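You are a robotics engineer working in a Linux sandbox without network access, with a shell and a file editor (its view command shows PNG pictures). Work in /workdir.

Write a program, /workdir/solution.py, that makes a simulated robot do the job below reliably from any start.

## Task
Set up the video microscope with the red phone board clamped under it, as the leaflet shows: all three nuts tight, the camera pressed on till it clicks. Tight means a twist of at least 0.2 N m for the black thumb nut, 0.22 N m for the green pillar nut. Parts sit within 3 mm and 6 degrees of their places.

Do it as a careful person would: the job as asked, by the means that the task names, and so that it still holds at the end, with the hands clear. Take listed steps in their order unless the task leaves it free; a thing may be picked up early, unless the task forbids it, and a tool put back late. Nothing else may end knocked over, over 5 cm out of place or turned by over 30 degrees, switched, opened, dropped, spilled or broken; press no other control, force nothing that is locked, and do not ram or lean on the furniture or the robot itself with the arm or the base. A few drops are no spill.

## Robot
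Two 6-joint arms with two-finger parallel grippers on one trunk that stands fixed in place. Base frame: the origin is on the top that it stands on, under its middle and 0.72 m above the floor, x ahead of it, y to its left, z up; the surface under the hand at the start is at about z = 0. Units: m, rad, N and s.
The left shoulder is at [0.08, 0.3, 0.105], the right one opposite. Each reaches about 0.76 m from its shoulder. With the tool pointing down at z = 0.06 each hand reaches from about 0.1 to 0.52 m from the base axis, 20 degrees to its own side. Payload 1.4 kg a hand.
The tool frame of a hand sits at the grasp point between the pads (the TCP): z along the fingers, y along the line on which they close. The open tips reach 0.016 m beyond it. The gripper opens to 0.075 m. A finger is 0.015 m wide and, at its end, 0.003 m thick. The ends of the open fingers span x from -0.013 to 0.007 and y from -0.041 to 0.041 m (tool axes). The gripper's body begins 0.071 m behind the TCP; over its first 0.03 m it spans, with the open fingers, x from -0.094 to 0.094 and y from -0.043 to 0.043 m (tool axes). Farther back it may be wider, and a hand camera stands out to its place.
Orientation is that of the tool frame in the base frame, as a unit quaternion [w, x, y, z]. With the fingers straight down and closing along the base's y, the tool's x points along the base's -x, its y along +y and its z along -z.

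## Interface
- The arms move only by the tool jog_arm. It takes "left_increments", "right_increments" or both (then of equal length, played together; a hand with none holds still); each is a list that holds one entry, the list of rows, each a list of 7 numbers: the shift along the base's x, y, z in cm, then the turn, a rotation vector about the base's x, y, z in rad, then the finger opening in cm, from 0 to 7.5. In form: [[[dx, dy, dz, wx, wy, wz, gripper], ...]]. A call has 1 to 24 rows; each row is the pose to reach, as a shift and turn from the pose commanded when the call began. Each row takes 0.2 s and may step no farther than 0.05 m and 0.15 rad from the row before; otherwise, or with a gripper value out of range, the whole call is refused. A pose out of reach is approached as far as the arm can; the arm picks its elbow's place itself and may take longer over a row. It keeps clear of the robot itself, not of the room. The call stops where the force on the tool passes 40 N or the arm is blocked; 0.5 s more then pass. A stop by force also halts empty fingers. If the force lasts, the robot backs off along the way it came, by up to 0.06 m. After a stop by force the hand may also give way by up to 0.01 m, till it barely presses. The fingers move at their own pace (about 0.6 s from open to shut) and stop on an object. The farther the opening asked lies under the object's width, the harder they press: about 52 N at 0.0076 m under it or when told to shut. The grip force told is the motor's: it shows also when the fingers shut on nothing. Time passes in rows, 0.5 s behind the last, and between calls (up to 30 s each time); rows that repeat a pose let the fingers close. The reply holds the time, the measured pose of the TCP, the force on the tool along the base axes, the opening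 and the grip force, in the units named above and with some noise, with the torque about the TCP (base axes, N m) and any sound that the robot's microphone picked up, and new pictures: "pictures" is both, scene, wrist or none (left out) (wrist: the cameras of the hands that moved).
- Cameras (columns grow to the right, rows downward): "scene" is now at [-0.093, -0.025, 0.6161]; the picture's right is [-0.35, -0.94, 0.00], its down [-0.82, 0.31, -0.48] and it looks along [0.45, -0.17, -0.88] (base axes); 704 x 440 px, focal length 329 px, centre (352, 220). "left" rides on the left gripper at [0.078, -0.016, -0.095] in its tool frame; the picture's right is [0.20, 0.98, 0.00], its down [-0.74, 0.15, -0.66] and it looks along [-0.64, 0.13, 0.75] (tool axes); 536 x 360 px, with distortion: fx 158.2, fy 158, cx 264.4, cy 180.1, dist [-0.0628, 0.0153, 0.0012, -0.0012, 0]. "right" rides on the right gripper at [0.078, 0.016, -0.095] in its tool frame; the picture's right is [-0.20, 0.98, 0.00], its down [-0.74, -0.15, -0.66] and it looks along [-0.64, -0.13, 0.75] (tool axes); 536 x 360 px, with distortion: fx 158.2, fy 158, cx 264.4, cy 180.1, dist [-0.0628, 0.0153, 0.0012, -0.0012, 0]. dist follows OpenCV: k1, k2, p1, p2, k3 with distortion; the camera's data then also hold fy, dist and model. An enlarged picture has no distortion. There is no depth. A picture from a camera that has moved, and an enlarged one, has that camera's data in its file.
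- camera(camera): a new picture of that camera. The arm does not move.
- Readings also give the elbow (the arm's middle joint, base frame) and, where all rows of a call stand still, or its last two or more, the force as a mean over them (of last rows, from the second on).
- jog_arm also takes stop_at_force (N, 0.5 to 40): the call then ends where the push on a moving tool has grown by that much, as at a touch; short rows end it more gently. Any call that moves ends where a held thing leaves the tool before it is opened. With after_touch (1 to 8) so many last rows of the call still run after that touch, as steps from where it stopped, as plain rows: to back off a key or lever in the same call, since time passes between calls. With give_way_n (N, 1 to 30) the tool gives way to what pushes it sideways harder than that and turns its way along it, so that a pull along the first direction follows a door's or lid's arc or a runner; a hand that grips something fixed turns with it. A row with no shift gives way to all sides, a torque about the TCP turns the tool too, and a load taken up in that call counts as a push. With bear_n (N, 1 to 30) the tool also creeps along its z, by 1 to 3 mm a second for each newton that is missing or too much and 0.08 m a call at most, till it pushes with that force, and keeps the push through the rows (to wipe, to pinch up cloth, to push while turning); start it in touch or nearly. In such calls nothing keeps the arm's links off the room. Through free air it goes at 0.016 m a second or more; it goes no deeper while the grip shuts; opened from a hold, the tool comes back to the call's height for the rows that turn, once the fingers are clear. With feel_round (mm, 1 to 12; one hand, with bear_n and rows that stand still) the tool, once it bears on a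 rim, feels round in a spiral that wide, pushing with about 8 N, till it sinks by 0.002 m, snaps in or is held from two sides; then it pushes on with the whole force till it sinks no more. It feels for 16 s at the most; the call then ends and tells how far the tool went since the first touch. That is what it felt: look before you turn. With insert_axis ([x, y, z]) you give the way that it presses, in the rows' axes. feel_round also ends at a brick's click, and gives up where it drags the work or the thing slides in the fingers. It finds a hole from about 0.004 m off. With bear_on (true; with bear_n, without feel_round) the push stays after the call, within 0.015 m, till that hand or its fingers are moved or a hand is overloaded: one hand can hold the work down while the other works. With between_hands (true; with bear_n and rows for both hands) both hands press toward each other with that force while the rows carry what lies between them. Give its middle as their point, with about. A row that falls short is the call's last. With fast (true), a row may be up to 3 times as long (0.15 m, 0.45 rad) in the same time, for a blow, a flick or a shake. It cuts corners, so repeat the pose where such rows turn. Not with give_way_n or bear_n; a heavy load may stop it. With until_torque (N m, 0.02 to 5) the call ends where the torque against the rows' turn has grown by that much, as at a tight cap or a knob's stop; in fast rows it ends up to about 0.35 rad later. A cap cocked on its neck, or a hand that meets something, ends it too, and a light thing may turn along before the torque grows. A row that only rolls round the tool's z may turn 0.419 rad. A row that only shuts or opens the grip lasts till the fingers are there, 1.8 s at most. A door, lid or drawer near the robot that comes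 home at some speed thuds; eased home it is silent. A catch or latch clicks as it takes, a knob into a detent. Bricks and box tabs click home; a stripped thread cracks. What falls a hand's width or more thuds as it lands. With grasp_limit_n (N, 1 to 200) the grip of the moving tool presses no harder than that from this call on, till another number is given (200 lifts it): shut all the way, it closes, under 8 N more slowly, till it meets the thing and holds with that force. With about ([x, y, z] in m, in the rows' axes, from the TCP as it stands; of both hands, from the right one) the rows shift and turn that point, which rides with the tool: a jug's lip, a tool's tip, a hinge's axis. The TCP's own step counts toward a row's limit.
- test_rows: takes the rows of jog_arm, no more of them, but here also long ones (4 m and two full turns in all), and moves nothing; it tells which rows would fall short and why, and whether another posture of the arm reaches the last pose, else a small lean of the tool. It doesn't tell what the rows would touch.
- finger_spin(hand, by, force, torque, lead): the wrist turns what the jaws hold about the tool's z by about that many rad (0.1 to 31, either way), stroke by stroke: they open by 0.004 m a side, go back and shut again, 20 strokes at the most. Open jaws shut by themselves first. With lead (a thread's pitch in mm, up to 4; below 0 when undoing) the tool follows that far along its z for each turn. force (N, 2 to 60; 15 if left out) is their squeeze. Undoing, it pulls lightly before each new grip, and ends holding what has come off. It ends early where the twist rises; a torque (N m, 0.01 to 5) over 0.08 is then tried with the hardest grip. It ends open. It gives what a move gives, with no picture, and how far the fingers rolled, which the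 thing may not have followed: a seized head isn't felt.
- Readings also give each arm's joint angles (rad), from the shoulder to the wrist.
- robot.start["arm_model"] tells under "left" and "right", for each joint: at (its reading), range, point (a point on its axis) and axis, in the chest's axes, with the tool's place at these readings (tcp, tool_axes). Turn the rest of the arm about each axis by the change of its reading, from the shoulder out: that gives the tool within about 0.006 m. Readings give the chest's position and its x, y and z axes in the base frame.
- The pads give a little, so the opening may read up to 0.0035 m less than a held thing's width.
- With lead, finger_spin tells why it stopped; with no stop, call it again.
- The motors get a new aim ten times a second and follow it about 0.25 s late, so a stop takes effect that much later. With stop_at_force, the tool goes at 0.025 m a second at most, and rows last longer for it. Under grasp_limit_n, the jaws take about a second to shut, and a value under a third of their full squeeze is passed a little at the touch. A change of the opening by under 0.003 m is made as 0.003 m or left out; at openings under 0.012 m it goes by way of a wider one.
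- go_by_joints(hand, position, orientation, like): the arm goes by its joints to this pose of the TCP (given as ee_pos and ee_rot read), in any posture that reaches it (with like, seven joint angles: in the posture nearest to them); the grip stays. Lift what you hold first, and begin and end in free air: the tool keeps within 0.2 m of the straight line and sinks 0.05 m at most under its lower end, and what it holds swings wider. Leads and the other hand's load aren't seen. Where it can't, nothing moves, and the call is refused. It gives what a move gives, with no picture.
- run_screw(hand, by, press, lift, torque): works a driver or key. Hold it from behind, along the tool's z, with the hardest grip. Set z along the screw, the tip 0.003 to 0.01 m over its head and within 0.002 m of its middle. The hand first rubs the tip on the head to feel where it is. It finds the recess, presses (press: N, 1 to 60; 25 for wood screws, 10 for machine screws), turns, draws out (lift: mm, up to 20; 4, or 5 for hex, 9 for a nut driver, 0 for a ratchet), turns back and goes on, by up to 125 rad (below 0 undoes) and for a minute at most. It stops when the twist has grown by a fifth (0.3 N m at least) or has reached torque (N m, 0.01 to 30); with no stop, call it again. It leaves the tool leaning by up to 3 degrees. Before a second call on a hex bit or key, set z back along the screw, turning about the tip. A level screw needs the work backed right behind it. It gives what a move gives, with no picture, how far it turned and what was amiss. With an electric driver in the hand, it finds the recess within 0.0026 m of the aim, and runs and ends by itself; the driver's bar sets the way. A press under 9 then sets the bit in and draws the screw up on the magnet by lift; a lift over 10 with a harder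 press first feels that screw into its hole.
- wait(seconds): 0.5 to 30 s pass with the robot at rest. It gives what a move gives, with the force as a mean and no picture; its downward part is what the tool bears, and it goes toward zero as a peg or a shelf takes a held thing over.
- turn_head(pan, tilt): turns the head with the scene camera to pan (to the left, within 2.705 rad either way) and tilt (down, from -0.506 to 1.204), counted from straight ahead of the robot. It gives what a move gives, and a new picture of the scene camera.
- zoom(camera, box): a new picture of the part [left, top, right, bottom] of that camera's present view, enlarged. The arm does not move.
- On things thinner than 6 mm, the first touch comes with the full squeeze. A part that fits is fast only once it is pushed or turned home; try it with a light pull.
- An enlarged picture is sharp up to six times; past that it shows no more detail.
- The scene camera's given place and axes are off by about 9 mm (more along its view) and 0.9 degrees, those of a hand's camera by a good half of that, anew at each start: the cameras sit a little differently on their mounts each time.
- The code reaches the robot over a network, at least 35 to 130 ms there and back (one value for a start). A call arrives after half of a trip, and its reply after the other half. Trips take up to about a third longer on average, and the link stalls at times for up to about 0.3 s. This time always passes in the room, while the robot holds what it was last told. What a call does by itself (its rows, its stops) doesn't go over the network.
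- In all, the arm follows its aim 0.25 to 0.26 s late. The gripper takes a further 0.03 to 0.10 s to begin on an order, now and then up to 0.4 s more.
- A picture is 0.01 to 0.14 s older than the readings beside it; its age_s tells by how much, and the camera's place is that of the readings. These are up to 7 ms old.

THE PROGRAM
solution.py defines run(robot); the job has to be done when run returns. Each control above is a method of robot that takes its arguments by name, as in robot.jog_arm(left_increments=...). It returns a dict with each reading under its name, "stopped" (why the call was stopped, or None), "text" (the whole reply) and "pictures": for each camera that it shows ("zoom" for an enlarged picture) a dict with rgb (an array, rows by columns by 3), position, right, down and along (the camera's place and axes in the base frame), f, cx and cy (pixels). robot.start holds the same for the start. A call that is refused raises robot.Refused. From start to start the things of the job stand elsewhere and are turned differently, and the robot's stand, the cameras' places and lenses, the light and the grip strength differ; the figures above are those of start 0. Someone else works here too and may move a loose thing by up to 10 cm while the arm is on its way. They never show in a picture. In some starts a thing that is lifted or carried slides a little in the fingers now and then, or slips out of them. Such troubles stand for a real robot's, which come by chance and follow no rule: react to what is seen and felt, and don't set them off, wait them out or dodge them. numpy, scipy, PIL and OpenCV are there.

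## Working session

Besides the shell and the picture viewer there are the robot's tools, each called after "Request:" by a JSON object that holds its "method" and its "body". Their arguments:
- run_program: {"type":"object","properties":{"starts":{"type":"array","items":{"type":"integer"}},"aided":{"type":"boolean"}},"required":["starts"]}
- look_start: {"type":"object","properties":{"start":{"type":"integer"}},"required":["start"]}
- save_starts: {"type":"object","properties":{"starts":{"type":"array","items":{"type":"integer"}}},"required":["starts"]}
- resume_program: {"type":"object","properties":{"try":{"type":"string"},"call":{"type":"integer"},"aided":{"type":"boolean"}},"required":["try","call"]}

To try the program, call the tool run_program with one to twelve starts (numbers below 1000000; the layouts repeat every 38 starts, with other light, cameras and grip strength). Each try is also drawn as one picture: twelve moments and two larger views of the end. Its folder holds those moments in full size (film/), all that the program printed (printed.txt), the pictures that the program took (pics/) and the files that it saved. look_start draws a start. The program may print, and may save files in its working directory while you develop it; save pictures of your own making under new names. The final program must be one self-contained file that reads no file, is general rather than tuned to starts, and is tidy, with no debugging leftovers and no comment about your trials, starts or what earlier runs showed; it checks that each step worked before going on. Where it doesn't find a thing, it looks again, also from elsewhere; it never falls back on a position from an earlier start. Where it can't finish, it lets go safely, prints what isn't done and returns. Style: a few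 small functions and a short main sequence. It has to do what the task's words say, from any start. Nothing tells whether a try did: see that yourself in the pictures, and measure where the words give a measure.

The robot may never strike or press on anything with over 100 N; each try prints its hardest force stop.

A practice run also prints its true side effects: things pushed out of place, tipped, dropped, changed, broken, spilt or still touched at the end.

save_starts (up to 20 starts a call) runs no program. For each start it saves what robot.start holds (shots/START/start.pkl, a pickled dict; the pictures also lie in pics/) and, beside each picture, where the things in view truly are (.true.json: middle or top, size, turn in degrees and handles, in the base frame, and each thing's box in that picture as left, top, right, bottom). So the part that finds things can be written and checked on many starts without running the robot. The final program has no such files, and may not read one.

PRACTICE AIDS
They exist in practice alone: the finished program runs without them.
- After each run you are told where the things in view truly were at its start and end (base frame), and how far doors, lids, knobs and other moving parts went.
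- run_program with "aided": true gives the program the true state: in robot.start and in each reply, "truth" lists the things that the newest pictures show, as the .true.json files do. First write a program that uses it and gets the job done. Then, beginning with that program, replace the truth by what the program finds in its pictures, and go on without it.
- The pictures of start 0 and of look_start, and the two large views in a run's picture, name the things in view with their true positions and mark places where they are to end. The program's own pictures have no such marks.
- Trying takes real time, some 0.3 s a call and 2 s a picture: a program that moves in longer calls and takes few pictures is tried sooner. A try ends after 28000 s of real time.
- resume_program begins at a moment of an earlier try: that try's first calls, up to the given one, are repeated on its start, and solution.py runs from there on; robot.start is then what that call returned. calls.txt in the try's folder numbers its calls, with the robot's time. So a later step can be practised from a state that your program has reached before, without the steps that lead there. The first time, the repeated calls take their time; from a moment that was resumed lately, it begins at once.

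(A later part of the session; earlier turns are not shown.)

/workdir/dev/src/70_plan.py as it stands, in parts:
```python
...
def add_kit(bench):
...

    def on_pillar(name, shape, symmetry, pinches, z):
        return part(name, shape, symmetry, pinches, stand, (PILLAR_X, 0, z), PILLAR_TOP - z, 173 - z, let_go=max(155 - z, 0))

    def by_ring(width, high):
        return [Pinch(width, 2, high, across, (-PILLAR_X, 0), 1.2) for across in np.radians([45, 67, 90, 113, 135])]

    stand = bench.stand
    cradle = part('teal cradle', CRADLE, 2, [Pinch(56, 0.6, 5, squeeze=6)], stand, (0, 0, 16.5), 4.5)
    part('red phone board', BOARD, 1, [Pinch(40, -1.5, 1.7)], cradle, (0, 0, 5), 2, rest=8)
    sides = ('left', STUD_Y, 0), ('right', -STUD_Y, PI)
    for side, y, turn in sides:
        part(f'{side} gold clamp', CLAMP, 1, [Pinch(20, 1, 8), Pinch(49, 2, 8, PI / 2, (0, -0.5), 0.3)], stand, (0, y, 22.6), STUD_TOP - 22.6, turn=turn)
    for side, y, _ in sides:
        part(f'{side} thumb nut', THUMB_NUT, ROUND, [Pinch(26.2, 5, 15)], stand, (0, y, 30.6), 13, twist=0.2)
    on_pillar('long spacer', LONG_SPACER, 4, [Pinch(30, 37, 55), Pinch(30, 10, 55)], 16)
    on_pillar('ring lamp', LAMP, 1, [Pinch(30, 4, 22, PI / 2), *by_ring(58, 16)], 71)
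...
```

Request:
{"method": "run_program", "body": {"starts": [1,5,11,14,16,8], "aided": true}}

```text
start 1: the program ran to its end; ended at 622 s after 423 calls; force stops 0; side effects: none; picture: runs/043_start1/film.png
truly, at the start (base frame, m): teal board cradle middle [0.452, -0.403, 0.004], turned -176.0 degrees; red phone board middle [0.318, -0.167, 0.01], turned -110.0 degrees; gold board clamp middle [0.126, -0.103, 0.004], turned 113.0 degrees; gold board clamp middle [0.334, -0.021, 0.004], turned -34.0 degrees; long black spacer middle [0.657, -0.174, 0.028], turned 71.0 degrees; short orange spacer middle [0.52, -0.244, 0.01], turned 152.0 degrees; white ring lamp middle [0.395, -0.536, 0.011], turned -88.0 degrees; grey focus arm middle [0.292, -0.636, 0.02], turned -89.0 degrees; black zoom lens middle [0.246, -0.71, 0.043], turned 54.0 degrees; black monitor bracket middle [0.128, -0.461, 0.012], turned 78.0 degrees; thick silver washer middle [0.323, -0.757, 0.003], turned 152.0 degrees; small white monitor middle [0.421, -0.178, 0.043], turned -92.0 degrees; black thumb nut middle [0.102, -0.186, 0.008], turned 118.0 degrees; black thumb nut middle [0.231, -0.18, 0.008], turned -85.0 degrees; blue microscope camera middle [0.404, -0.762, 0.02], turned -95.0 degrees; green pillar nut middle [0.408, -0.641, 0.008], turned 118.0 degrees
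truly, at the end (base frame, m): teal board cradle middle [0.278, -0.384, 0.02], turned 90.0 degrees; red phone board middle [0.278, -0.385, 0.023], turned -90.0 degrees; gold board clamp middle [0.126, -0.103, 0.004], turned 113.0 degrees; gold board clamp middle [0.334, -0.021, 0.004], turned -34.0 degrees; long black spacer middle [0.657, -0.174, 0.028], turned 71.0 degrees; short orange spacer middle [0.52, -0.244, 0.01], turned 152.0 degrees; white ring lamp middle [0.395, -0.536, 0.011], turned -88.0 degrees; grey focus arm middle [0.292, -0.636, 0.02], turned -89.0 degrees; black zoom lens middle [0.246, -0.71, 0.043], turned 54.0 degrees; black monitor bracket middle [0.128, -0.461, 0.012], turned 78.0 degrees; thick silver washer middle [0.323, -0.757, 0.003], turned 152.0 degrees; small white monitor middle [0.421, -0.178, 0.043], turned -92.0 degrees; black thumb nut middle [0.102, -0.186, 0.008], turned 118.0 degrees; black thumb nut middle [0.231, -0.18, 0.008], turned -85.0 degrees; blue microscope camera middle [0.404, -0.762, 0.02], turned -95.0 degrees; green pillar nut middle [0.408, -0.641, 0.008], turned 118.0 degrees

start 5: the program ran to its end; ended at 385 s after 239 calls; force stops 0; side effects: none; picture: runs/043_start5/film.png
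truly, at the start (base frame, m): teal board cradle middle [0.151, 0.079, 0.004], turned -55.0 degrees; red phone board middle [0.293, 0.02, 0.01], turned -102.0 degrees; gold board clamp middle [0.339, 0.182, 0.004], turned 18.0 degrees; gold board clamp middle [0.268, 0.16, 0.004], turned 65.0 degrees; long black spacer middle [0.364, -0.037, 0.028], turned -120.0 degrees; short orange spacer middle [-0.014, -0.19, 0.01], turned -55.0 degrees; white ring lamp middle [0.284, -0.355, 0.011], turned -93.0 degrees; grey focus arm middle [0.107, -0.444, 0.02], turned -66.0 degrees; black zoom lens middle [0.239, -0.494, 0.043], turned -62.0 degrees; black monitor bracket middle [0.046, -0.559, 0.012], turned -177.0 degrees; thick silver washer middle [0.386, -0.229, 0.003], turned -61.0 degrees; small white monitor middle [0.419, 0.057, 0.043], turned -51.0 degrees; black thumb nut middle [0.351, -0.174, 0.008], turned -51.0 degrees; black thumb nut middle [0.003, -0.078, 0.008], turned 157.0 degrees; blue microscope camera middle [0.394, -0.47, 0.02], turned -133.0 degrees; green pillar nut middle [0.28, -0.607, 0.008], turned 27.0 degrees
truly, at the end (base frame, m): teal board cradle middle [0.177, -0.185, 0.02], turned -90.0 degrees; red phone board middle [0.275, 0.024, 0.008], turned -102.0 degrees; gold board clamp middle [0.339, 0.182, 0.004], turned 18.0 degrees; gold board clamp middle [0.268, 0.16, 0.004], turned 65.0 degrees; long black spacer middle [0.364, -0.037, 0.028], turned -120.0 degrees; short orange spacer middle [-0.014, -0.19, 0.01], turned -55.0 degrees; white ring lamp middle [0.284, -0.355, 0.011], turned -93.0 degrees; grey focus arm middle [0.107, -0.444, 0.02], turned -66.0 degrees; black zoom lens middle [0.239, -0.494, 0.043], turned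 -62.0 degrees; black monitor bracket middle [0.046, -0.559, 0.012], turned -177.0 degrees; small white monitor middle [0.419, 0.057, 0.043], turned -51.0 degrees; black thumb nut middle [0.351, -0.174, 0.008], turned -51.0 degrees; black thumb nut middle [0.003, -0.078, 0.008], turned 157.0 degrees; green pillar nut middle [0.28, -0.607, 0.008], turned 27.0 degrees; phone board rest middle [0.293, 0.02, 0.004], turned -102.0 degrees; monitor rest middle [0.419, 0.057, 0.009], turned -51.0 degrees
TROUBLES: raise RuntimeError('too many troubles')
                            ^^^^^^^^^^^^^^^^^^^^^^^^^^^^^^^^^^^^^^^
RuntimeError: too many troubles

start 11: the program ran to its end; ended at 426 s after 273 calls; force stops 0; side effects: none; picture: runs/043_start11/film.png
truly, at the start (base frame, m): teal board cradle middle [0.207, 0.214, 0.004], turned 144.0 degrees; red phone board middle [0.324, 0.224, 0.01], turned -106.0 degrees; gold board clamp middle [0.381, 0.349, 0.004], turned -84.0 degrees; gold board clamp middle [0.148, 0.021, 0.004], turned -178.0 degrees; long black spacer middle [0.402, -0.131, 0.028], turned -132.0 degrees; short orange spacer middle [0.279, 0.336, 0.01], turned -103.0 degrees; white ring lamp middle [0.602, 0.09, 0.011], turned 148.0 degrees; grey focus arm middle [0.144, -0.142, 0.02], turned -43.0 degrees; black zoom lens middle [0.462, -0.048, 0.043], turned 102.0 degrees; black monitor bracket middle [0.316, -0.4, 0.012], turned 19.0 degrees; thick silver washer middle [0.168, -0.275, 0.003], turned -156.0 degrees; small white monitor middle [0.499, 0.227, 0.043], turned -99.0 degrees; black thumb nut middle [0.577, 0.28, 0.008], turned -53.0 degrees; black thumb nut middle [0.431, 0.177, 0.008], turned 42.0 degrees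; blue microscope camera middle [0.473, 0.043, 0.02], turned -94.0 degrees; green pillar nut middle [0.391, -0.232, 0.008], turned -174.0 degrees
truly, at the end (base frame, m): teal board cradle middle [0.277, 0.015, 0.02], turned 90.0 degrees; red phone board middle [0.276, 0.015, 0.023], turned -90.0 degrees; gold board clamp middle [0.381, 0.349, 0.004], turned -84.0 degrees; gold board clamp middle [0.148, 0.021, 0.004], turned -178.0 degrees; long black spacer middle [0.402, -0.131, 0.028], turned -132.0 degrees; short orange spacer middle [0.279, 0.336, 0.01], turned -103.0 degrees; white ring lamp middle [0.602, 0.09, 0.011], turned 148.0 degrees; grey focus arm middle [0.144, -0.142, 0.02], turned -43.0 degrees; black zoom lens middle [0.462, -0.048, 0.043], turned 102.0 degrees; black monitor bracket middle [0.316, -0.4, 0.012], turned 19.0 degrees; thick silver washer middle [0.168, -0.275, 0.003], turned -156.0 degrees; small white monitor middle [0.499, 0.227, 0.043], turned -99.0 degrees; black thumb nut middle [0.431, 0.177, 0.008], turned 42.0 degrees; blue microscope camera middle [0.473, 0.043, 0.02], turned -94.0 degrees; green pillar nut middle [0.391, -0.232, 0.008], turned -174.0 degrees

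start 14: the program ran to its end; ended at 352 s after 210 calls; force stops 0; side effects: none; picture: runs/043_start14/film.png
truly, at the start (base frame, m): teal board cradle middle [0.159, 0.075, 0.004], turned 179.0 degrees; red phone board middle [0.379, 0.111, 0.01], turned -95.0 degrees; gold board clamp middle [0.421, 0.225, 0.004], turned 46.0 degrees; gold board clamp middle [0.144, 0.16, 0.004], turned 150.0 degrees; long black spacer middle [0.476, -0.205, 0.028], turned 154.0 degrees; short orange spacer middle [0.538, 0.073, 0.01], turned 109.0 degrees; white ring lamp middle [0.461, -0.094, 0.011], turned -23.0 degrees; grey focus arm middle [0.129, -0.055, 0.02], turned 14.0 degrees; black zoom lens middle [0.307, -0.298, 0.043], turned -103.0 degrees; black monitor bracket middle [0.288, -0.421, 0.012], turned -157.0 degrees; thick silver washer middle [0.098, -0.169, 0.003], turned 66.0 degrees; small white monitor middle [0.449, 0.127, 0.043], turned -92.0 degrees; black thumb nut middle [0.594, 0.036, 0.008], turned -158.0 degrees; black thumb nut middle [0.424, 0.009, 0.008], turned -160.0 degrees; blue microscope camera middle [0.392, -0.275, 0.02], turned 23.0 degrees; green pillar nut middle [0.32, -0.222, 0.008], turned 148.0 degrees
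truly, at the end (base frame, m): teal board cradle middle [0.277, -0.085, 0.02], turned -90.0 degrees; red phone board middle [0.277, -0.085, 0.023], turned -90.0 degrees; gold board clamp middle [0.421, 0.225, 0.004], turned 46.0 degrees; gold board clamp middle [0.144, 0.16, 0.004], turned 150.0 degrees; long black spacer middle [0.476, -0.205, 0.028], turned 154.0 degrees; short orange spacer middle [0.538, 0.073, 0.01], turned 109.0 degrees; white ring lamp middle [0.461, -0.094, 0.011], turned -23.0 degrees; grey focus arm middle [0.17, -0.088, 0.02], turned 7.0 degrees; black zoom lens middle [0.307, -0.298, 0.043], turned -103.0 degrees; black monitor bracket middle [0.288, -0.421, 0.012], turned -157.0 degrees; thick silver washer middle [0.098, -0.169, 0.003], turned 66.0 degrees; small white monitor middle [0.449, 0.127, 0.043], turned -92.0 degrees; black thumb nut middle [0.594, 0.036, 0.008], turned -158.0 degrees; black thumb nut middle [0.424, 0.009, 0.008], turned -160.0 degrees; blue microscope camera middle [0.392, -0.275, 0.02], turned 23.0 degrees; green pillar nut middle [0.32, -0.222, 0.008], turned 148.0 degrees

start 16: the program ran to its end; ended at 381 s after 265 calls; force stops 0; side effects: none; picture: runs/043_start16/film.png
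truly, at the start (base frame, m): teal board cradle middle [0.147, 0.107, 0.004], turned -127.0 degrees; red phone board middle [0.38, 0.283, 0.01], turned -94.0 degrees; gold board clamp middle [0.268, 0.28, 0.004], turned 142.0 degrees; gold board clamp middle [0.174, 0.455, 0.004], turned 5.0 degrees; long black spacer middle [0.177, 0.318, 0.028], turned -179.0 degrees; short orange spacer middle [0.546, 0.197, 0.01], turned -7.0 degrees; white ring lamp middle [0.317, -0.094, 0.011], turned 134.0 degrees; grey focus arm middle [0.468, -0.236, 0.02], turned -91.0 degrees; black zoom lens middle [0.442, 0.161, 0.043], turned 146.0 degrees; black monitor bracket middle [0.264, -0.25, 0.012], turned 175.0 degrees; thick silver washer middle [0.522, 0.125, 0.003], turned 13.0 degrees; small white monitor middle [0.468, 0.321, 0.043], turned -75.0 degrees; black thumb nut middle [0.277, 0.376, 0.008], turned -18.0 degrees; black thumb nut middle [0.361, 0.384, 0.008], turned 48.0 degrees; blue microscope camera middle [0.184, -0.049, 0.02], turned -105.0 degrees; green pillar nut middle [0.488, 0.047, 0.008], turned 1.0 degrees
truly, at the end (base frame, m): teal board cradle middle [0.277, 0.115, 0.02], turned -90.0 degrees; red phone board middle [0.277, 0.115, 0.023], turned -90.0 degrees; gold board clamp middle [0.268, 0.28, 0.004], turned 142.0 degrees; gold board clamp middle [0.174, 0.455, 0.004], turned 5.0 degrees; long black spacer middle [0.177, 0.318, 0.028], turned -179.0 degrees; short orange spacer middle [0.546, 0.197, 0.01], turned -7.0 degrees; white ring lamp middle [0.317, -0.094, 0.011], turned 134.0 degrees; grey focus arm middle [0.468, -0.236, 0.02], turned -91.0 degrees; black zoom lens middle [0.442, 0.161, 0.043], turned 146.0 degrees; black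 monitor bracket middle [0.264, -0.25, 0.012], turned 175.0 degrees; thick silver washer middle [0.522, 0.125, 0.003], turned 13.0 degrees; small white monitor middle [0.468, 0.321, 0.043], turned -75.0 degrees; black thumb nut middle [0.277, 0.376, 0.008], turned -18.0 degrees; black thumb nut middle [0.361, 0.384, 0.008], turned 48.0 degrees; blue microscope camera middle [0.184, -0.049, 0.02], turned -105.0 degrees; green pillar nut middle [0.488, 0.047, 0.008], turned 1.0 degrees

start 8: the program ran to its end; ended at 361 s after 234 calls; force stops 0; side effects: none; picture: runs/043_start8/film.png
truly, at the start (base frame, m): teal board cradle middle [0.435, -0.022, 0.004], turned 82.0 degrees; red phone board middle [0.343, 0.107, 0.01], turned -93.0 degrees; gold board clamp middle [0.611, 0.158, 0.004], turned 170.0 degrees; gold board clamp middle [0.208, 0.109, 0.004], turned -48.0 degrees; long black spacer middle [0.41, 0.082, 0.028], turned 127.0 degrees; short orange spacer middle [0.492, -0.187, 0.01], turned -159.0 degrees; white ring lamp middle [0.363, -0.239, 0.011], turned -87.0 degrees; grey focus arm middle [0.285, -0.318, 0.02], turned -87.0 degrees; black zoom lens middle [0.526, -0.073, 0.043], turned 147.0 degrees; black monitor bracket middle [0.327, -0.43, 0.012], turned -169.0 degrees; thick silver washer middle [0.603, 0.092, 0.003], turned 43.0 degrees; small white monitor middle [0.534, 0.098, 0.043], turned -95.0 degrees; black thumb nut middle [0.14, 0.152, 0.008], turned 176.0 degrees; black thumb nut middle [0.384, 0.23, 0.008], turned 109.0 degrees; blue microscope camera middle [0.412, -0.347, 0.02], turned -76.0 degrees; green pillar nut middle [0.423, -0.146, 0.008], turned 108.0 degrees
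truly, at the end (base frame, m): teal board cradle middle [0.277, -0.085, 0.02], turned 90.0 degrees; red phone board middle [0.276, -0.085, 0.023], turned -90.0 degrees; gold board clamp middle [0.208, 0.109, 0.004], turned -48.0 degrees; long black spacer middle [0.41, 0.082, 0.028], turned 127.0 degrees; short orange spacer middle [0.492, -0.187, 0.01], turned -159.0 degrees; white ring lamp middle [0.363, -0.239, 0.011], turned -87.0 degrees; grey focus arm middle [0.285, -0.318, 0.02], turned -87.0 degrees; black zoom lens middle [0.526, -0.073, 0.043], turned 147.0 degrees; black monitor bracket middle [0.327, -0.43, 0.012], turned -169.0 degrees; small white monitor middle [0.534, 0.098, 0.043], turned -95.0 degrees; black thumb nut middle [0.14, 0.152, 0.008], turned 176.0 degrees; black thumb nut middle [0.384, 0.23, 0.008], turned 109.0 degrees; blue microscope camera middle [0.412, -0.347, 0.02], turned -76.0 degrees; green pillar nut middle [0.423, -0.146, 0.008], turned 108.0 degrees
```

```bash
cd /workdir; for d in runs/043_*; do echo $d; grep -hE "LAID|FORCED|RESULT|TROUBLE|PUSH|FAILED|DONE" $d/dbg.txt | sed 's/teal cradle/C/; s/red phone board/B/' | cut -c1-130; done; cat /tmp/dry1.txt
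```

```text
runs/043_start1
[58 116s] TROUBLE the C is not where it was; trying again in ['fetch', 'make_sure']
[62 123s] TROUBLE the C is not where it was; trying again in ['fetch', 'make_sure']
[91 163s] FORCED [ 3.28  3.3  -0.73]
[101 172s] RESULT C False (3.8 3.5 3.1 | -0.0 -0.1 -0.5) TRUE [20. 27.]
[101 172s] PUSH [28.  0.] 3.8
[121 208s] RESULT C False (0.9 1.9 -1.4 | 1.0 -0.0 -0.2) TRUE [16. 27.]
[121 208s] PUSH [ 0. 52.] 1.9
[144 246s] RESULT C False (1.1 2.8 -0.8 | 1.2 -0.1 -0.2) TRUE [16. 27.]
[144 246s] PUSH [ 0. 52.] 2.8
[166 283s] RESULT C False (1.0 2.7 -0.9 | 1.2 -0.1 -0.2) TRUE [16. 27.]
[166 283s] PUSH [ 0. 52.] 2.7
[185 316s] RESULT C False (1.0 2.7 -0.8 | 1.1 -0.2 -0.3) TRUE [16. 27.]
[185 316s] PUSH [ 0. 52.] 2.7
[207 352s] RESULT C False (1.1 2.6 -1.0 | 1.1 -0.2 -0.2) TRUE [16. 27.]
[207 352s] PUSH [ 0. 52.] 2.6
[230 389s] RESULT C False (1.3 2.2 -1.4 | 0.9 -0.4 -0.4) TRUE [16. 27.]
[230 389s] TROUBLE the C does not sit right; trying again in ['deliver']
[234 391s] RESULT C False (1.2 2.2 -1.4 | 1.0 -0.3 -0.3) TRUE [16. 27.]
[265 430s] FORCED [-0.82  0.53  1.  ]
[272 434s] RESULT C True (0.2 0.0 0.1 | -0.1 0.0 0.5) TRUE [16. 23.]
[314 488s] RESULT C False (0.4 0.1 0.7 | 1.6 0.1 0.6) TRUE [16. 27.]
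[314 488s] PUSH [ 28. -22.] 0.4
[329 513s] RESULT C True (-0.4 0.4 0.0 | -0.4 -0.0 0.1) TRUE [16. 23.]
[391 572s] LAID 33 (0.4 0.5 3.0 | -0.3 -0.4 0.2)
[392 576s] FORCED [-1.15  0.88  2.38]
[404 587s] RESULT B False (-0.6 0.5 -0.0 | 1.5 -0.8 1.9) TRUE [21. 27.]
[404 587s] PUSH [-19.9  22. ] 1.1
[422 616s] RESULT B True (0.1 0.3 0.7 | 0.4 -0.5 -0.1) TRUE [21. 24.]
[423 622s] DONE cpu 151 12:47:53
runs/043_start11
[84 152s] FORCED [1.73 2.13 0.97]
[95 164s] RESULT C False (2.9 1.7 3.7 | -0.2 -3.4 0.4) TRUE [17. 29.]
[95 164s] PUSH [ 28. -22.] 2.7
[108 183s] RESULT C True (0.1 -0.2 0.1 | 0.2 0.3 0.1) TRUE [16. 23.]
[137 221s] FORCED [ 2.07  2.31 -0.86]
[148 242s] RESULT C False (0.5 0.9 1.6 | 2.2 0.6 -0.8) TRUE [16. 27.]
[148 242s] PUSH [ 0. 52.] 0.9
[164 266s] RESULT C False (0.2 -0.0 1.1 | 1.6 0.7 -0.3) TRUE [16. 26.]
[164 266s] PUSH [  0. -52.] 0.0
[182 296s] RESULT C False (0.2 0.0 1.2 | 1.6 0.6 -0.3) TRUE [16. 26.]
[182 296s] PUSH [28.  0.] 0.2
[196 317s] RESULT C True (-0.7 0.1 0.3 | 0.7 0.2 0.2) TRUE [16. 23.]
[242 375s] LAID 17 (0.3 -0.4 2.8 | 0.0 0.1 0.0)
[243 380s] FORCED [ 2.17 -0.64  0.67]
[255 391s] RESULT B False (1.7 0.0 1.5 | 0.3 -3.8 0.4) TRUE [21. 26.]
[255 391s] PUSH [ 19.9 -22. ] 1.5
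[271 418s] RESULT B True (-0.4 -0.0 0.2 | 0.1 -0.7 0.0) TRUE [21. 24.]
[273 426s] DONE cpu 133 12:45:18
runs/043_start14
[85 143s] FORCED [-2.11  0.39  0.02]
[96 155s] RESULT C False (-2.0 0.0 1.7 | 0.4 4.0 -0.0) TRUE [16. 27.]
[96 155s] PUSH [-28. -22.] 1.7
[111 181s] RESULT C True (-0.3 0.2 0.0 | 0.2 -0.5 0.1) TRUE [16. 23.]
[137 224s] FORCED [ 1.57 -2.11  1.55]
[146 236s] RESULT C False (1.7 -0.7 2.3 | -2.2 -0.4 2.4) TRUE [16. 28.]
[146 236s] PUSH [ 28. -22.] 2.3
[161 262s] RESULT C True (-0.3 -0.7 -0.2 | 0.6 -0.1 0.3) TRUE [16. 23.]
[199 332s] LAID 9 (0.2 0.3 3.1 | 0.3 -0.1 0.3)
[200 336s] FORCED [-0.47 -0.46 -0.47]
[207 339s] RESULT B True (-0.0 0.3 -0.1 | 0.6 -1.0 -0.1) TRUE [21. 24.]
[210 352s] DONE cpu 130 12:44:01
runs/043_start16
[86 141s] FORCED [ 0.27 -1.61 -1.89]
[98 152s] RESULT C False (-0.2 -2.1 1.6 | -2.0 0.1 -0.3) TRUE [16. 27.]
[98 152s] PUSH [  0. -52.] 2.1
[111 169s] RESULT C True (-0.5 -0.6 0.2 | 0.1 -0.3 -0.0) TRUE [16. 23.]
[143 214s] FORCED [ 0.02  3.49 -0.97]
[155 225s] RESULT C False (0.5 4.0 1.7 | 2.2 0.2 -0.6) TRUE [16. 27.]
[155 225s] PUSH [ 0. 52.] 4.0
[170 250s] RESULT C True (-0.1 0.0 0.1 | -0.2 -0.1 -0.1) TRUE [16. 23.]
[217 306s] LAID 17 (-0.1 0.6 3.2 | -0.0 -0.0 0.1)
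[218 309s] FORCED [ 2.84 -3.51 -1.6 ]
[228 319s] RESULT B False (3.5 -3.5 2.8 | 0.9 -1.2 -0.8) TRUE [23. 26.]
[228 319s] PUSH [19.9 22. ] 3.6
[247 351s] RESULT B False (-1.5 -4.2 1.3 | -1.9 -1.8 -0.6) TRUE [21. 26.]
[247 351s] PUSH [  0. -46.] 4.2
[263 374s] RESULT B True (-0.6 -0.0 -0.1 | 0.1 -1.1 0.1) TRUE [21. 24.]
[265 381s] DONE cpu 122 12:44:31
runs/043_start5
[67 120s] TROUBLE the C slipped out of the fingers; trying again in ['deliver', 'carry', 'travel', 'swing', 'swing', 'send', 'send
[97 156s] FORCED [ 2.26 -1.88 -0.87]
[108 168s] RESULT C False (2.1 -2.2 3.7 | -2.0 -4.0 -0.5) TRUE [16. 31.]
[108 168s] PUSH [  0. -52.] 2.2
[127 204s] RESULT C False (1.4 -0.2 2.3 | -0.4 -2.6 -0.8) TRUE [16. 27.]
[127 204s] PUSH [ 28. -22.] 0.8
[142 228s] RESULT C True (0.0 -0.1 -0.1 | 0.3 -0.1 -0.4) TRUE [16. 23.]
[171 261s] FORCED [1.27 1.73 1.36]
[182 272s] RESULT C False (1.6 1.5 3.2 | 2.3 -3.8 1.3) TRUE [16. 31.]
[182 272s] PUSH [ 28. -22.] 1.9
[198 301s] RESULT C True (-0.1 -0.2 -0.0 | 0.5 -0.2 0.3) TRUE [16. 23.]
[207 318s] TROUBLE the fingers did not shut on the B; trying again in ['fetch', 'take_hold']
[214 329s] TROUBLE the fingers did not shut on the B; trying again in ['fetch', 'take_hold']
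[217 332s] TROUBLE the B is not where it was; trying again in ['fetch', 'make_sure']
[219 336s] TROUBLE the B is not where it was; trying again in ['fetch', 'make_sure']
[230 363s] TROUBLE the fingers did not shut on the B; trying again in ['fetch', 'take_hold']
[239 385s] TROUBLE the fingers did not shut on the B; trying again in ['fetch', 'take_hold']
[239 385s] FAILED Traceback (most recent call last):
    if D.troubles>TROUBLES: raise RuntimeError('too many troubles')
runs/043_start8
[88 151s] FORCED [ 1.63 -0.9   1.41]
[99 163s] RESULT C False (1.5 -1.2 1.8 | -2.0 -0.5 1.4) TRUE [16. 28.]
[99 163s] PUSH [28.  0.] 1.5
[119 204s] RESULT C False (0.2 -1.1 1.2 | -1.5 -0.1 0.8) TRUE [16. 27.]
[119 204s] PUSH [  0. -52.] 1.0
[133 225s] RESULT C True (-0.0 -0.2 -0.1 | -0.0 0.0 0.2) TRUE [16. 23.]
[161 258s] FORCED [-0.6   0.09  0.16]
[168 262s] RESULT C True (-0.1 -0.5 -0.5 | 0.1 -0.3 0.0) TRUE [16. 23.]
[206 315s] LAID 9 (0.3 0.0 1.8 | 0.1 -0.1 0.1)
[207 319s] FORCED [ 1.78 -0.56  2.57]
[218 335s] RESULT B False (1.2 -0.7 1.7 | -1.2 -0.8 2.2) TRUE [21. 27.]
[218 335s] PUSH [ 19.9 -22. ] 1.7
[232 354s] RESULT B True (-0.7 0.1 0.2 | 0.0 -0.8 -0.1) TRUE [21. 24.]
[234 361s] DONE cpu 128 12:44:18
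5 [ 176. -184.] -0deg 302s rows 6559: +cra 396/27 1s, +boa 405/24 1s, +cla 339/29 1s, clam l0t0 VIA, +cla 349/28 2s, +thu 364/19 2s, thum r0t40 VIA, +thu 375/25 6s, !parked, +lam 378/28 5s, oran r0t-20 VIA [26s], !parked, +foc 354/16 5s, +bra 387/26 6s, !parked, +gre 315/16 7s, +len 385/31 5s, +cam 317/20 5s, !parked
8 [276. -85.] -0deg 277s rows 6489: +cra 399/36 4s, !parked, +cla 399/26 1s, clam l0t30 VIA, +cla 391/26 2s, +thu 428/28 14s, !parked, +lon 344/14 5s, +lam 415/26 3s, +ora 326/4 2s, +foc 330/15 2s, +bra 356/25 1s, wash l0t30 c3.4 VIA, +was 351/26 4s, gree r0t0 VIA, +gre 372/26 2s, +len 354/26 1s, +cam 359/19 2s, !parked
7 [ 277. -184.] -0deg 57s rows 6152: +cra 382/20 1s, +boa 361/32 1s, +cla 387/27 1s, +cla 347/26 1s, !parked, +thu 361/30 1s, +lon 385/32 2s, +lam 377/20 1s, +ora 335/21 1s, +foc 388/30 1s, brac r0t-30 c3.0, +bra 353/23 1s, wash r0t-30, +was 351/33 1s, +gre 372/25 1s, +len 346/25 1s, +cam 329/14 1s, moni l1t70, +mon 315/7 1s
16 [276. 114.] 0deg 91s rows 6354: +cra 430/21 1s, +boa 414/28 1s, +cla 399/35 2s, +cla 407/17 1s, +thu 423/30 1s, +thu 417/28 1s, long l0t-30d24 c2.5, +lon 364/30 1s, +lam 297/16 1s, oran l0t10 VIA, +ora 335/6 5s, +foc 313/27 2s, +bra 395/29 2s, +was 394/22 12s, +gre 346/15 2s, +len 381/28 1s, +cam 353/12 1s, +mon 337/30 1s
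2 [ 279. -135.] -0deg 114s rows 6437: +cra 459/46 5s, +boa 379/25 1s, +cla 372/36 1s, +cla 379/33 1s, +thu 436/30 1s, +moni r2t55 VIA, !parked, long l0t0 VIA, +lon 415/26 6s, +lam 300/11 1s, +ora 358/28 1s, +foc 315/15 1s, +bra 347/22 1s, +was 320/23 1s, +gre 386/10 2s, +len 342/25 1s, +cam 346/20 1s, +mon 287/18 1s
```

```bash
cd /workdir; awk -F'[][ ]' '$2>=198 && $2<=219' runs/043_start5/dbg.txt | cut -c1-170; echo; awk -F'[][ ]' '$2>=121 && $2<=144' runs/043_start1/dbg.txt | cut -c1-170
```

```text
[198 301s] RESULT teal cradle True (-0.1 -0.2 -0.0 | 0.5 -0.2 0.3) TRUE [16. 23.]
[198 301s] CHECKPOINT 1 198
[198 301s] ===== red phone board right pinch 0 tilt 0 drop 0 sweep 0 cost 0.8  from [291.  33.   8.] cpu 0
[200 305s]   grip (53,) width 52.7 squeeze 0.1
[202 308s] see#129 r red phone board: ok sc 0.94 n 457 moved (-0.8 -2.7 -0.5 | -1.0 -0.2 0.3) sd (3.4 3.6 2.9 | 0.7 0.6 1.3) px/mm 2.8
[203 311s]   settle r 1 calls, miss (0.5 0.3 -1.1 | -0.1 -0.0 -0.2) F [0.4 1.3 0.4] sag 
[204 311s] see#130 r red phone board: ok sc 0.95 n 451 moved (-0.7 -0.1 -0.3 | -0.1 -0.2 0.2) sd (1.4 1.4 0.9 | 0.3 0.4 1.2) px/mm 2.8
[206 316s]   settle r 2 calls, miss (-0.4 0.4 0.7 | 0.1 -0.1 -0.3) F [ 0.3 -1.  -0.2] sag [ 0. -2. -2.  1.  1.  1.]
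[207 318s]   grip (0, 200) width 11.8 squeeze 60.2
[207 318s] TROUBLE the fingers did not shut on the red phone board; trying again in ['fetch', 'take_hold']
[208 319s]   grip (53,) width 52.4 squeeze 0.1
[208 319s] ===== red phone board right pinch 0 tilt 20 drop 0 sweep 0 cost 1.0  from [291.  34.   8.] cpu 0
[210 321s] see#131 r red phone board: ok sc 0.88 n 441 moved (-7.8 0.7 0.9 | 0.2 -0.1 -0.1) sd (3.4 3.5 3.0 | 0.7 0.6 1.4) px/mm 3.3
[211 324s]   settle r 1 calls, miss (0.0 0.1 -0.0 | -0.0 -0.1 0.0) F [0.3 0.3 0.1] sag 
[212 324s] see#132 r red phone board: ok sc 0.82 n 436 moved (-1.9 0.2 0.2 | -0.1 -0.5 0.2) sd (1.5 1.5 0.9 | 0.3 0.4 1.2) px/mm 3.3
[213 327s]   settle r 1 calls, miss (-0.7 0.9 0.3 | 0.0 -0.0 0.0) F [-0.7 -0.3 -0.1] sag 
[214 329s] MOVED red phone board [275.  24.   9.] [0.007, 0.012]
[214 329s]   grip (0, 200) width 11.5 squeeze 60.0
[214 329s] TROUBLE the fingers did not shut on the red phone board; trying again in ['fetch', 'take_hold']
[215 330s]   grip (53,) width 52.7 squeeze 0.1
[215 330s] ===== red phone board right pinch 0 tilt 40 drop 0 sweep 0 cost 1.3  from [286.  33.   8.] cpu 0
[217 332s] FAR #133 r red phone board 0.21/451 -> 0.67/301 (-8.7 6.2 -2.4 | -1.0 -13.8 -0.4)
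[217 332s] see#133 r red phone board: ok sc 0.67 n 301 moved (-8.7 6.2 -2.4 | -1.0 -13.8 -0.4) sd (14.9 14.6 9.3 | 1.6 1.7 11.6) px/mm 4.7
[217 332s] TROUBLE the red phone board is not where it was; trying again in ['fetch', 'make_sure']
[217 332s] ===== red phone board right pinch 0 tilt 0 drop 0 sweep 0 cost 1.6  from [241.  33.   8.] cpu 0
[219 336s] FAR #134 r red phone board 0.24/462 -> 0.88/420 (29.7 2.8 -1.6 | -3.6 -13.4 4.8)
[219 336s] see#134 r red phone board: ok sc 0.88 n 420 moved (29.7 2.8 -1.6 | -3.6 -13.4 4.8) sd (15.2 15.4 6.8 | 1.9 1.5 11.7) px/mm 2.7
[219 336s] TROUBLE the red phone board is not where it was; trying again in ['fetch', 'make_sure']
[219 336s] ===== red phone board left pinch 0 tilt 45 drop 0 sweep 0 cost 1.4  from [227.  42.   8.] cpu 0

[121 208s] RESULT teal cradle False (0.9 1.9 -1.4 | 1.0 -0.0 -0.2) TRUE [16. 27.]
[121 208s] PUSH [ 0. 52.] 1.9
[123 211s]   grip (13,) width 13.2 squeeze 0.1
[125 217s] see#82 r stand: ok sc 0.89 n 351 moved (-1.5 -0.9 -0.8 | 0.1 0.2 -0.1) sd (3.9 2.7 2.3 | 0.6 0.8 0.7) px/mm 1.3
[126 220s] TEXT jog_arm ['the right forearm leant on something, up to 12 N']
[127 222s] TEXT jog_arm ['the right forearm leant on something, up to 17 N']
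[128 224s] TEXT jog_arm ['the right forearm leant on something, up to 19 N']
[128 224s]   settle r 3 calls, miss (3.6 -1.3 10.0 | -0.8 -1.8 0.8) F [-8.   1.7  3.5] sag [ -3.  25.  20. -36. -10.  30.]
[129 224s] see#83 r stand: ok sc 0.89 n 345 moved (-0.3 0.7 -0.5 | 0.1 0.1 0.0) sd (1.0 0.9 0.6 | 0.3 0.3 0.3) px/mm 1.4
[130 227s] TEXT jog_arm ['the right forearm leant on something, up to 29 N']
[131 229s] TEXT jog_arm ['the right forearm leant on something, up to 26 N']
[132 232s] TEXT jog_arm ['the right forearm leant on something, up to 24 N']
[132 232s]   settle r 3 calls, miss (3.3 -2.0 14.4 | -1.0 -2.2 1.4) F [-11.4   1.5   5. ] sag [ -2.  25.  20. -60. -26.  30.]
[133 234s] TEXT jog_arm ['the right forearm leant on something, up to 22 N']
[133 234s]     pushed r (3.2 4.5 14.5 | -1.0 -2.4 1.6) F [-7.6  3.3  5.2]
[134 235s] TEXT jog_arm ['the right forearm leant on something, up to 24 N']
[134 235s]     pushed r (3.1 5.8 14.5 | -0.9 -2.4 1.7) F [-7.4  2.8  6.2]
[135 236s] TEXT jog_arm ['the right forearm leant on something, up to 21 N']
[135 236s]     pushed r (3.3 6.7 14.5 | -0.9 -2.5 2.0) F [-6.6  4.7  4.7]
[136 237s] TEXT jog_arm ['the right forearm leant on something, up to 30 N']
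[136 237s]     pushed r (3.9 7.8 14.5 | -0.8 -2.6 2.1) F [-7.1  5.4  2.6]
[137 239s] TEXT jog_arm ['the right forearm leant on something, up to 23 N']
[138 240s] TEXT jog_arm ['the right forearm leant on something, up to 22 N']
[139 240s] see#84 r stand: ok sc 0.86 n 357 moved (-0.5 0.3 -0.3 | -0.0 0.2 -0.3) sd (1.0 0.9 0.6 | 0.3 0.3 0.3) px/mm 1.3
[139 240s] see#85 r teal cradle: ok sc 0.78 n 42 moved (-1.7 2.9 0.7 | 1.1 1.6 -3.0) sd (0.7 0.7 1.2 | 1.2 1.2 1.2) px/mm 0.9
[140 240s] see#86 s stand: ok sc 0.93 n 339 moved (0.2 0.3 0.1 | -0.1 0.0 -0.3) sd (0.2 0.2 0.3 | 0.2 0.2 0.2) px/mm 1.5
[140 240s] see#87 s teal cradle: ok sc 0.96 n 136 moved (1.5 1.5 0.7 | 0.2 -1.9 2.3) sd (0.4 0.5 0.7 | 0.4 0.8 0.5) px/mm 1.4
[141 240s] see#88 r stand: ok sc 0.88 n 334 moved (0.7 -0.7 1.0 | -0.1 -0.2 -0.1) sd (0.2 0.3 0.3 | 0.2 0.2 0.2) px/mm 1.3
[141 240s] see#89 r teal cradle: ok sc 0.86 n 53 moved (-1.4 0.8 3.8 | -0.3 -0.2 -0.0) sd (1.0 1.0 1.6 | 0.4 0.6 0.4) px/mm 0.9
[143 246s] see#90 s stand: ok sc 0.92 n 647 moved (0.2 0.2 0.0 | -0.0 -0.0 -0.2) sd (0.2 0.2 0.3 | 0.2 0.2 0.2) px/mm 1.5
[143 246s] see#91 s teal cradle: ok sc 0.96 n 170 moved (1.4 2.5 -1.3 | 1.1 -0.2 -0.3) sd (0.7 0.7 1.2 | 1.2 1.2 1.2) px/mm 1.3
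[144 246s] RESULT teal cradle False (1.1 2.8 -0.8 | 1.2 -0.1 -0.2) TRUE [16. 27.]
[144 246s] PUSH [ 0. 52.] 2.8
```

```bash
cd /workdir; ls runs/043_start1/film; grep -h "leant" runs/04*/dbg.txt runs/03*/dbg.txt | sed 's/.*TEXT//; s/up to.*//' | sort | uniq -c; grep -l "leant" runs/0*/dbg.txt
```

```text
00_0s.png
01_15s.png
02_60s.png
03_87s.png
04_126s.png
05_163s.png
06_220s.png
07_274s.png
08_343s.png
09_423s.png
10_529s.png
11_622s.png
      7  jog_arm ['the left forearm leant on something, 
     24  jog_arm ['the right forearm leant on something, 
runs/036_start6/dbg.txt
runs/037_start16/dbg.txt
runs/040_start16/dbg.txt
runs/041_start1/dbg.txt
runs/043_start1/dbg.txt
runs/043_start16/dbg.txt
```

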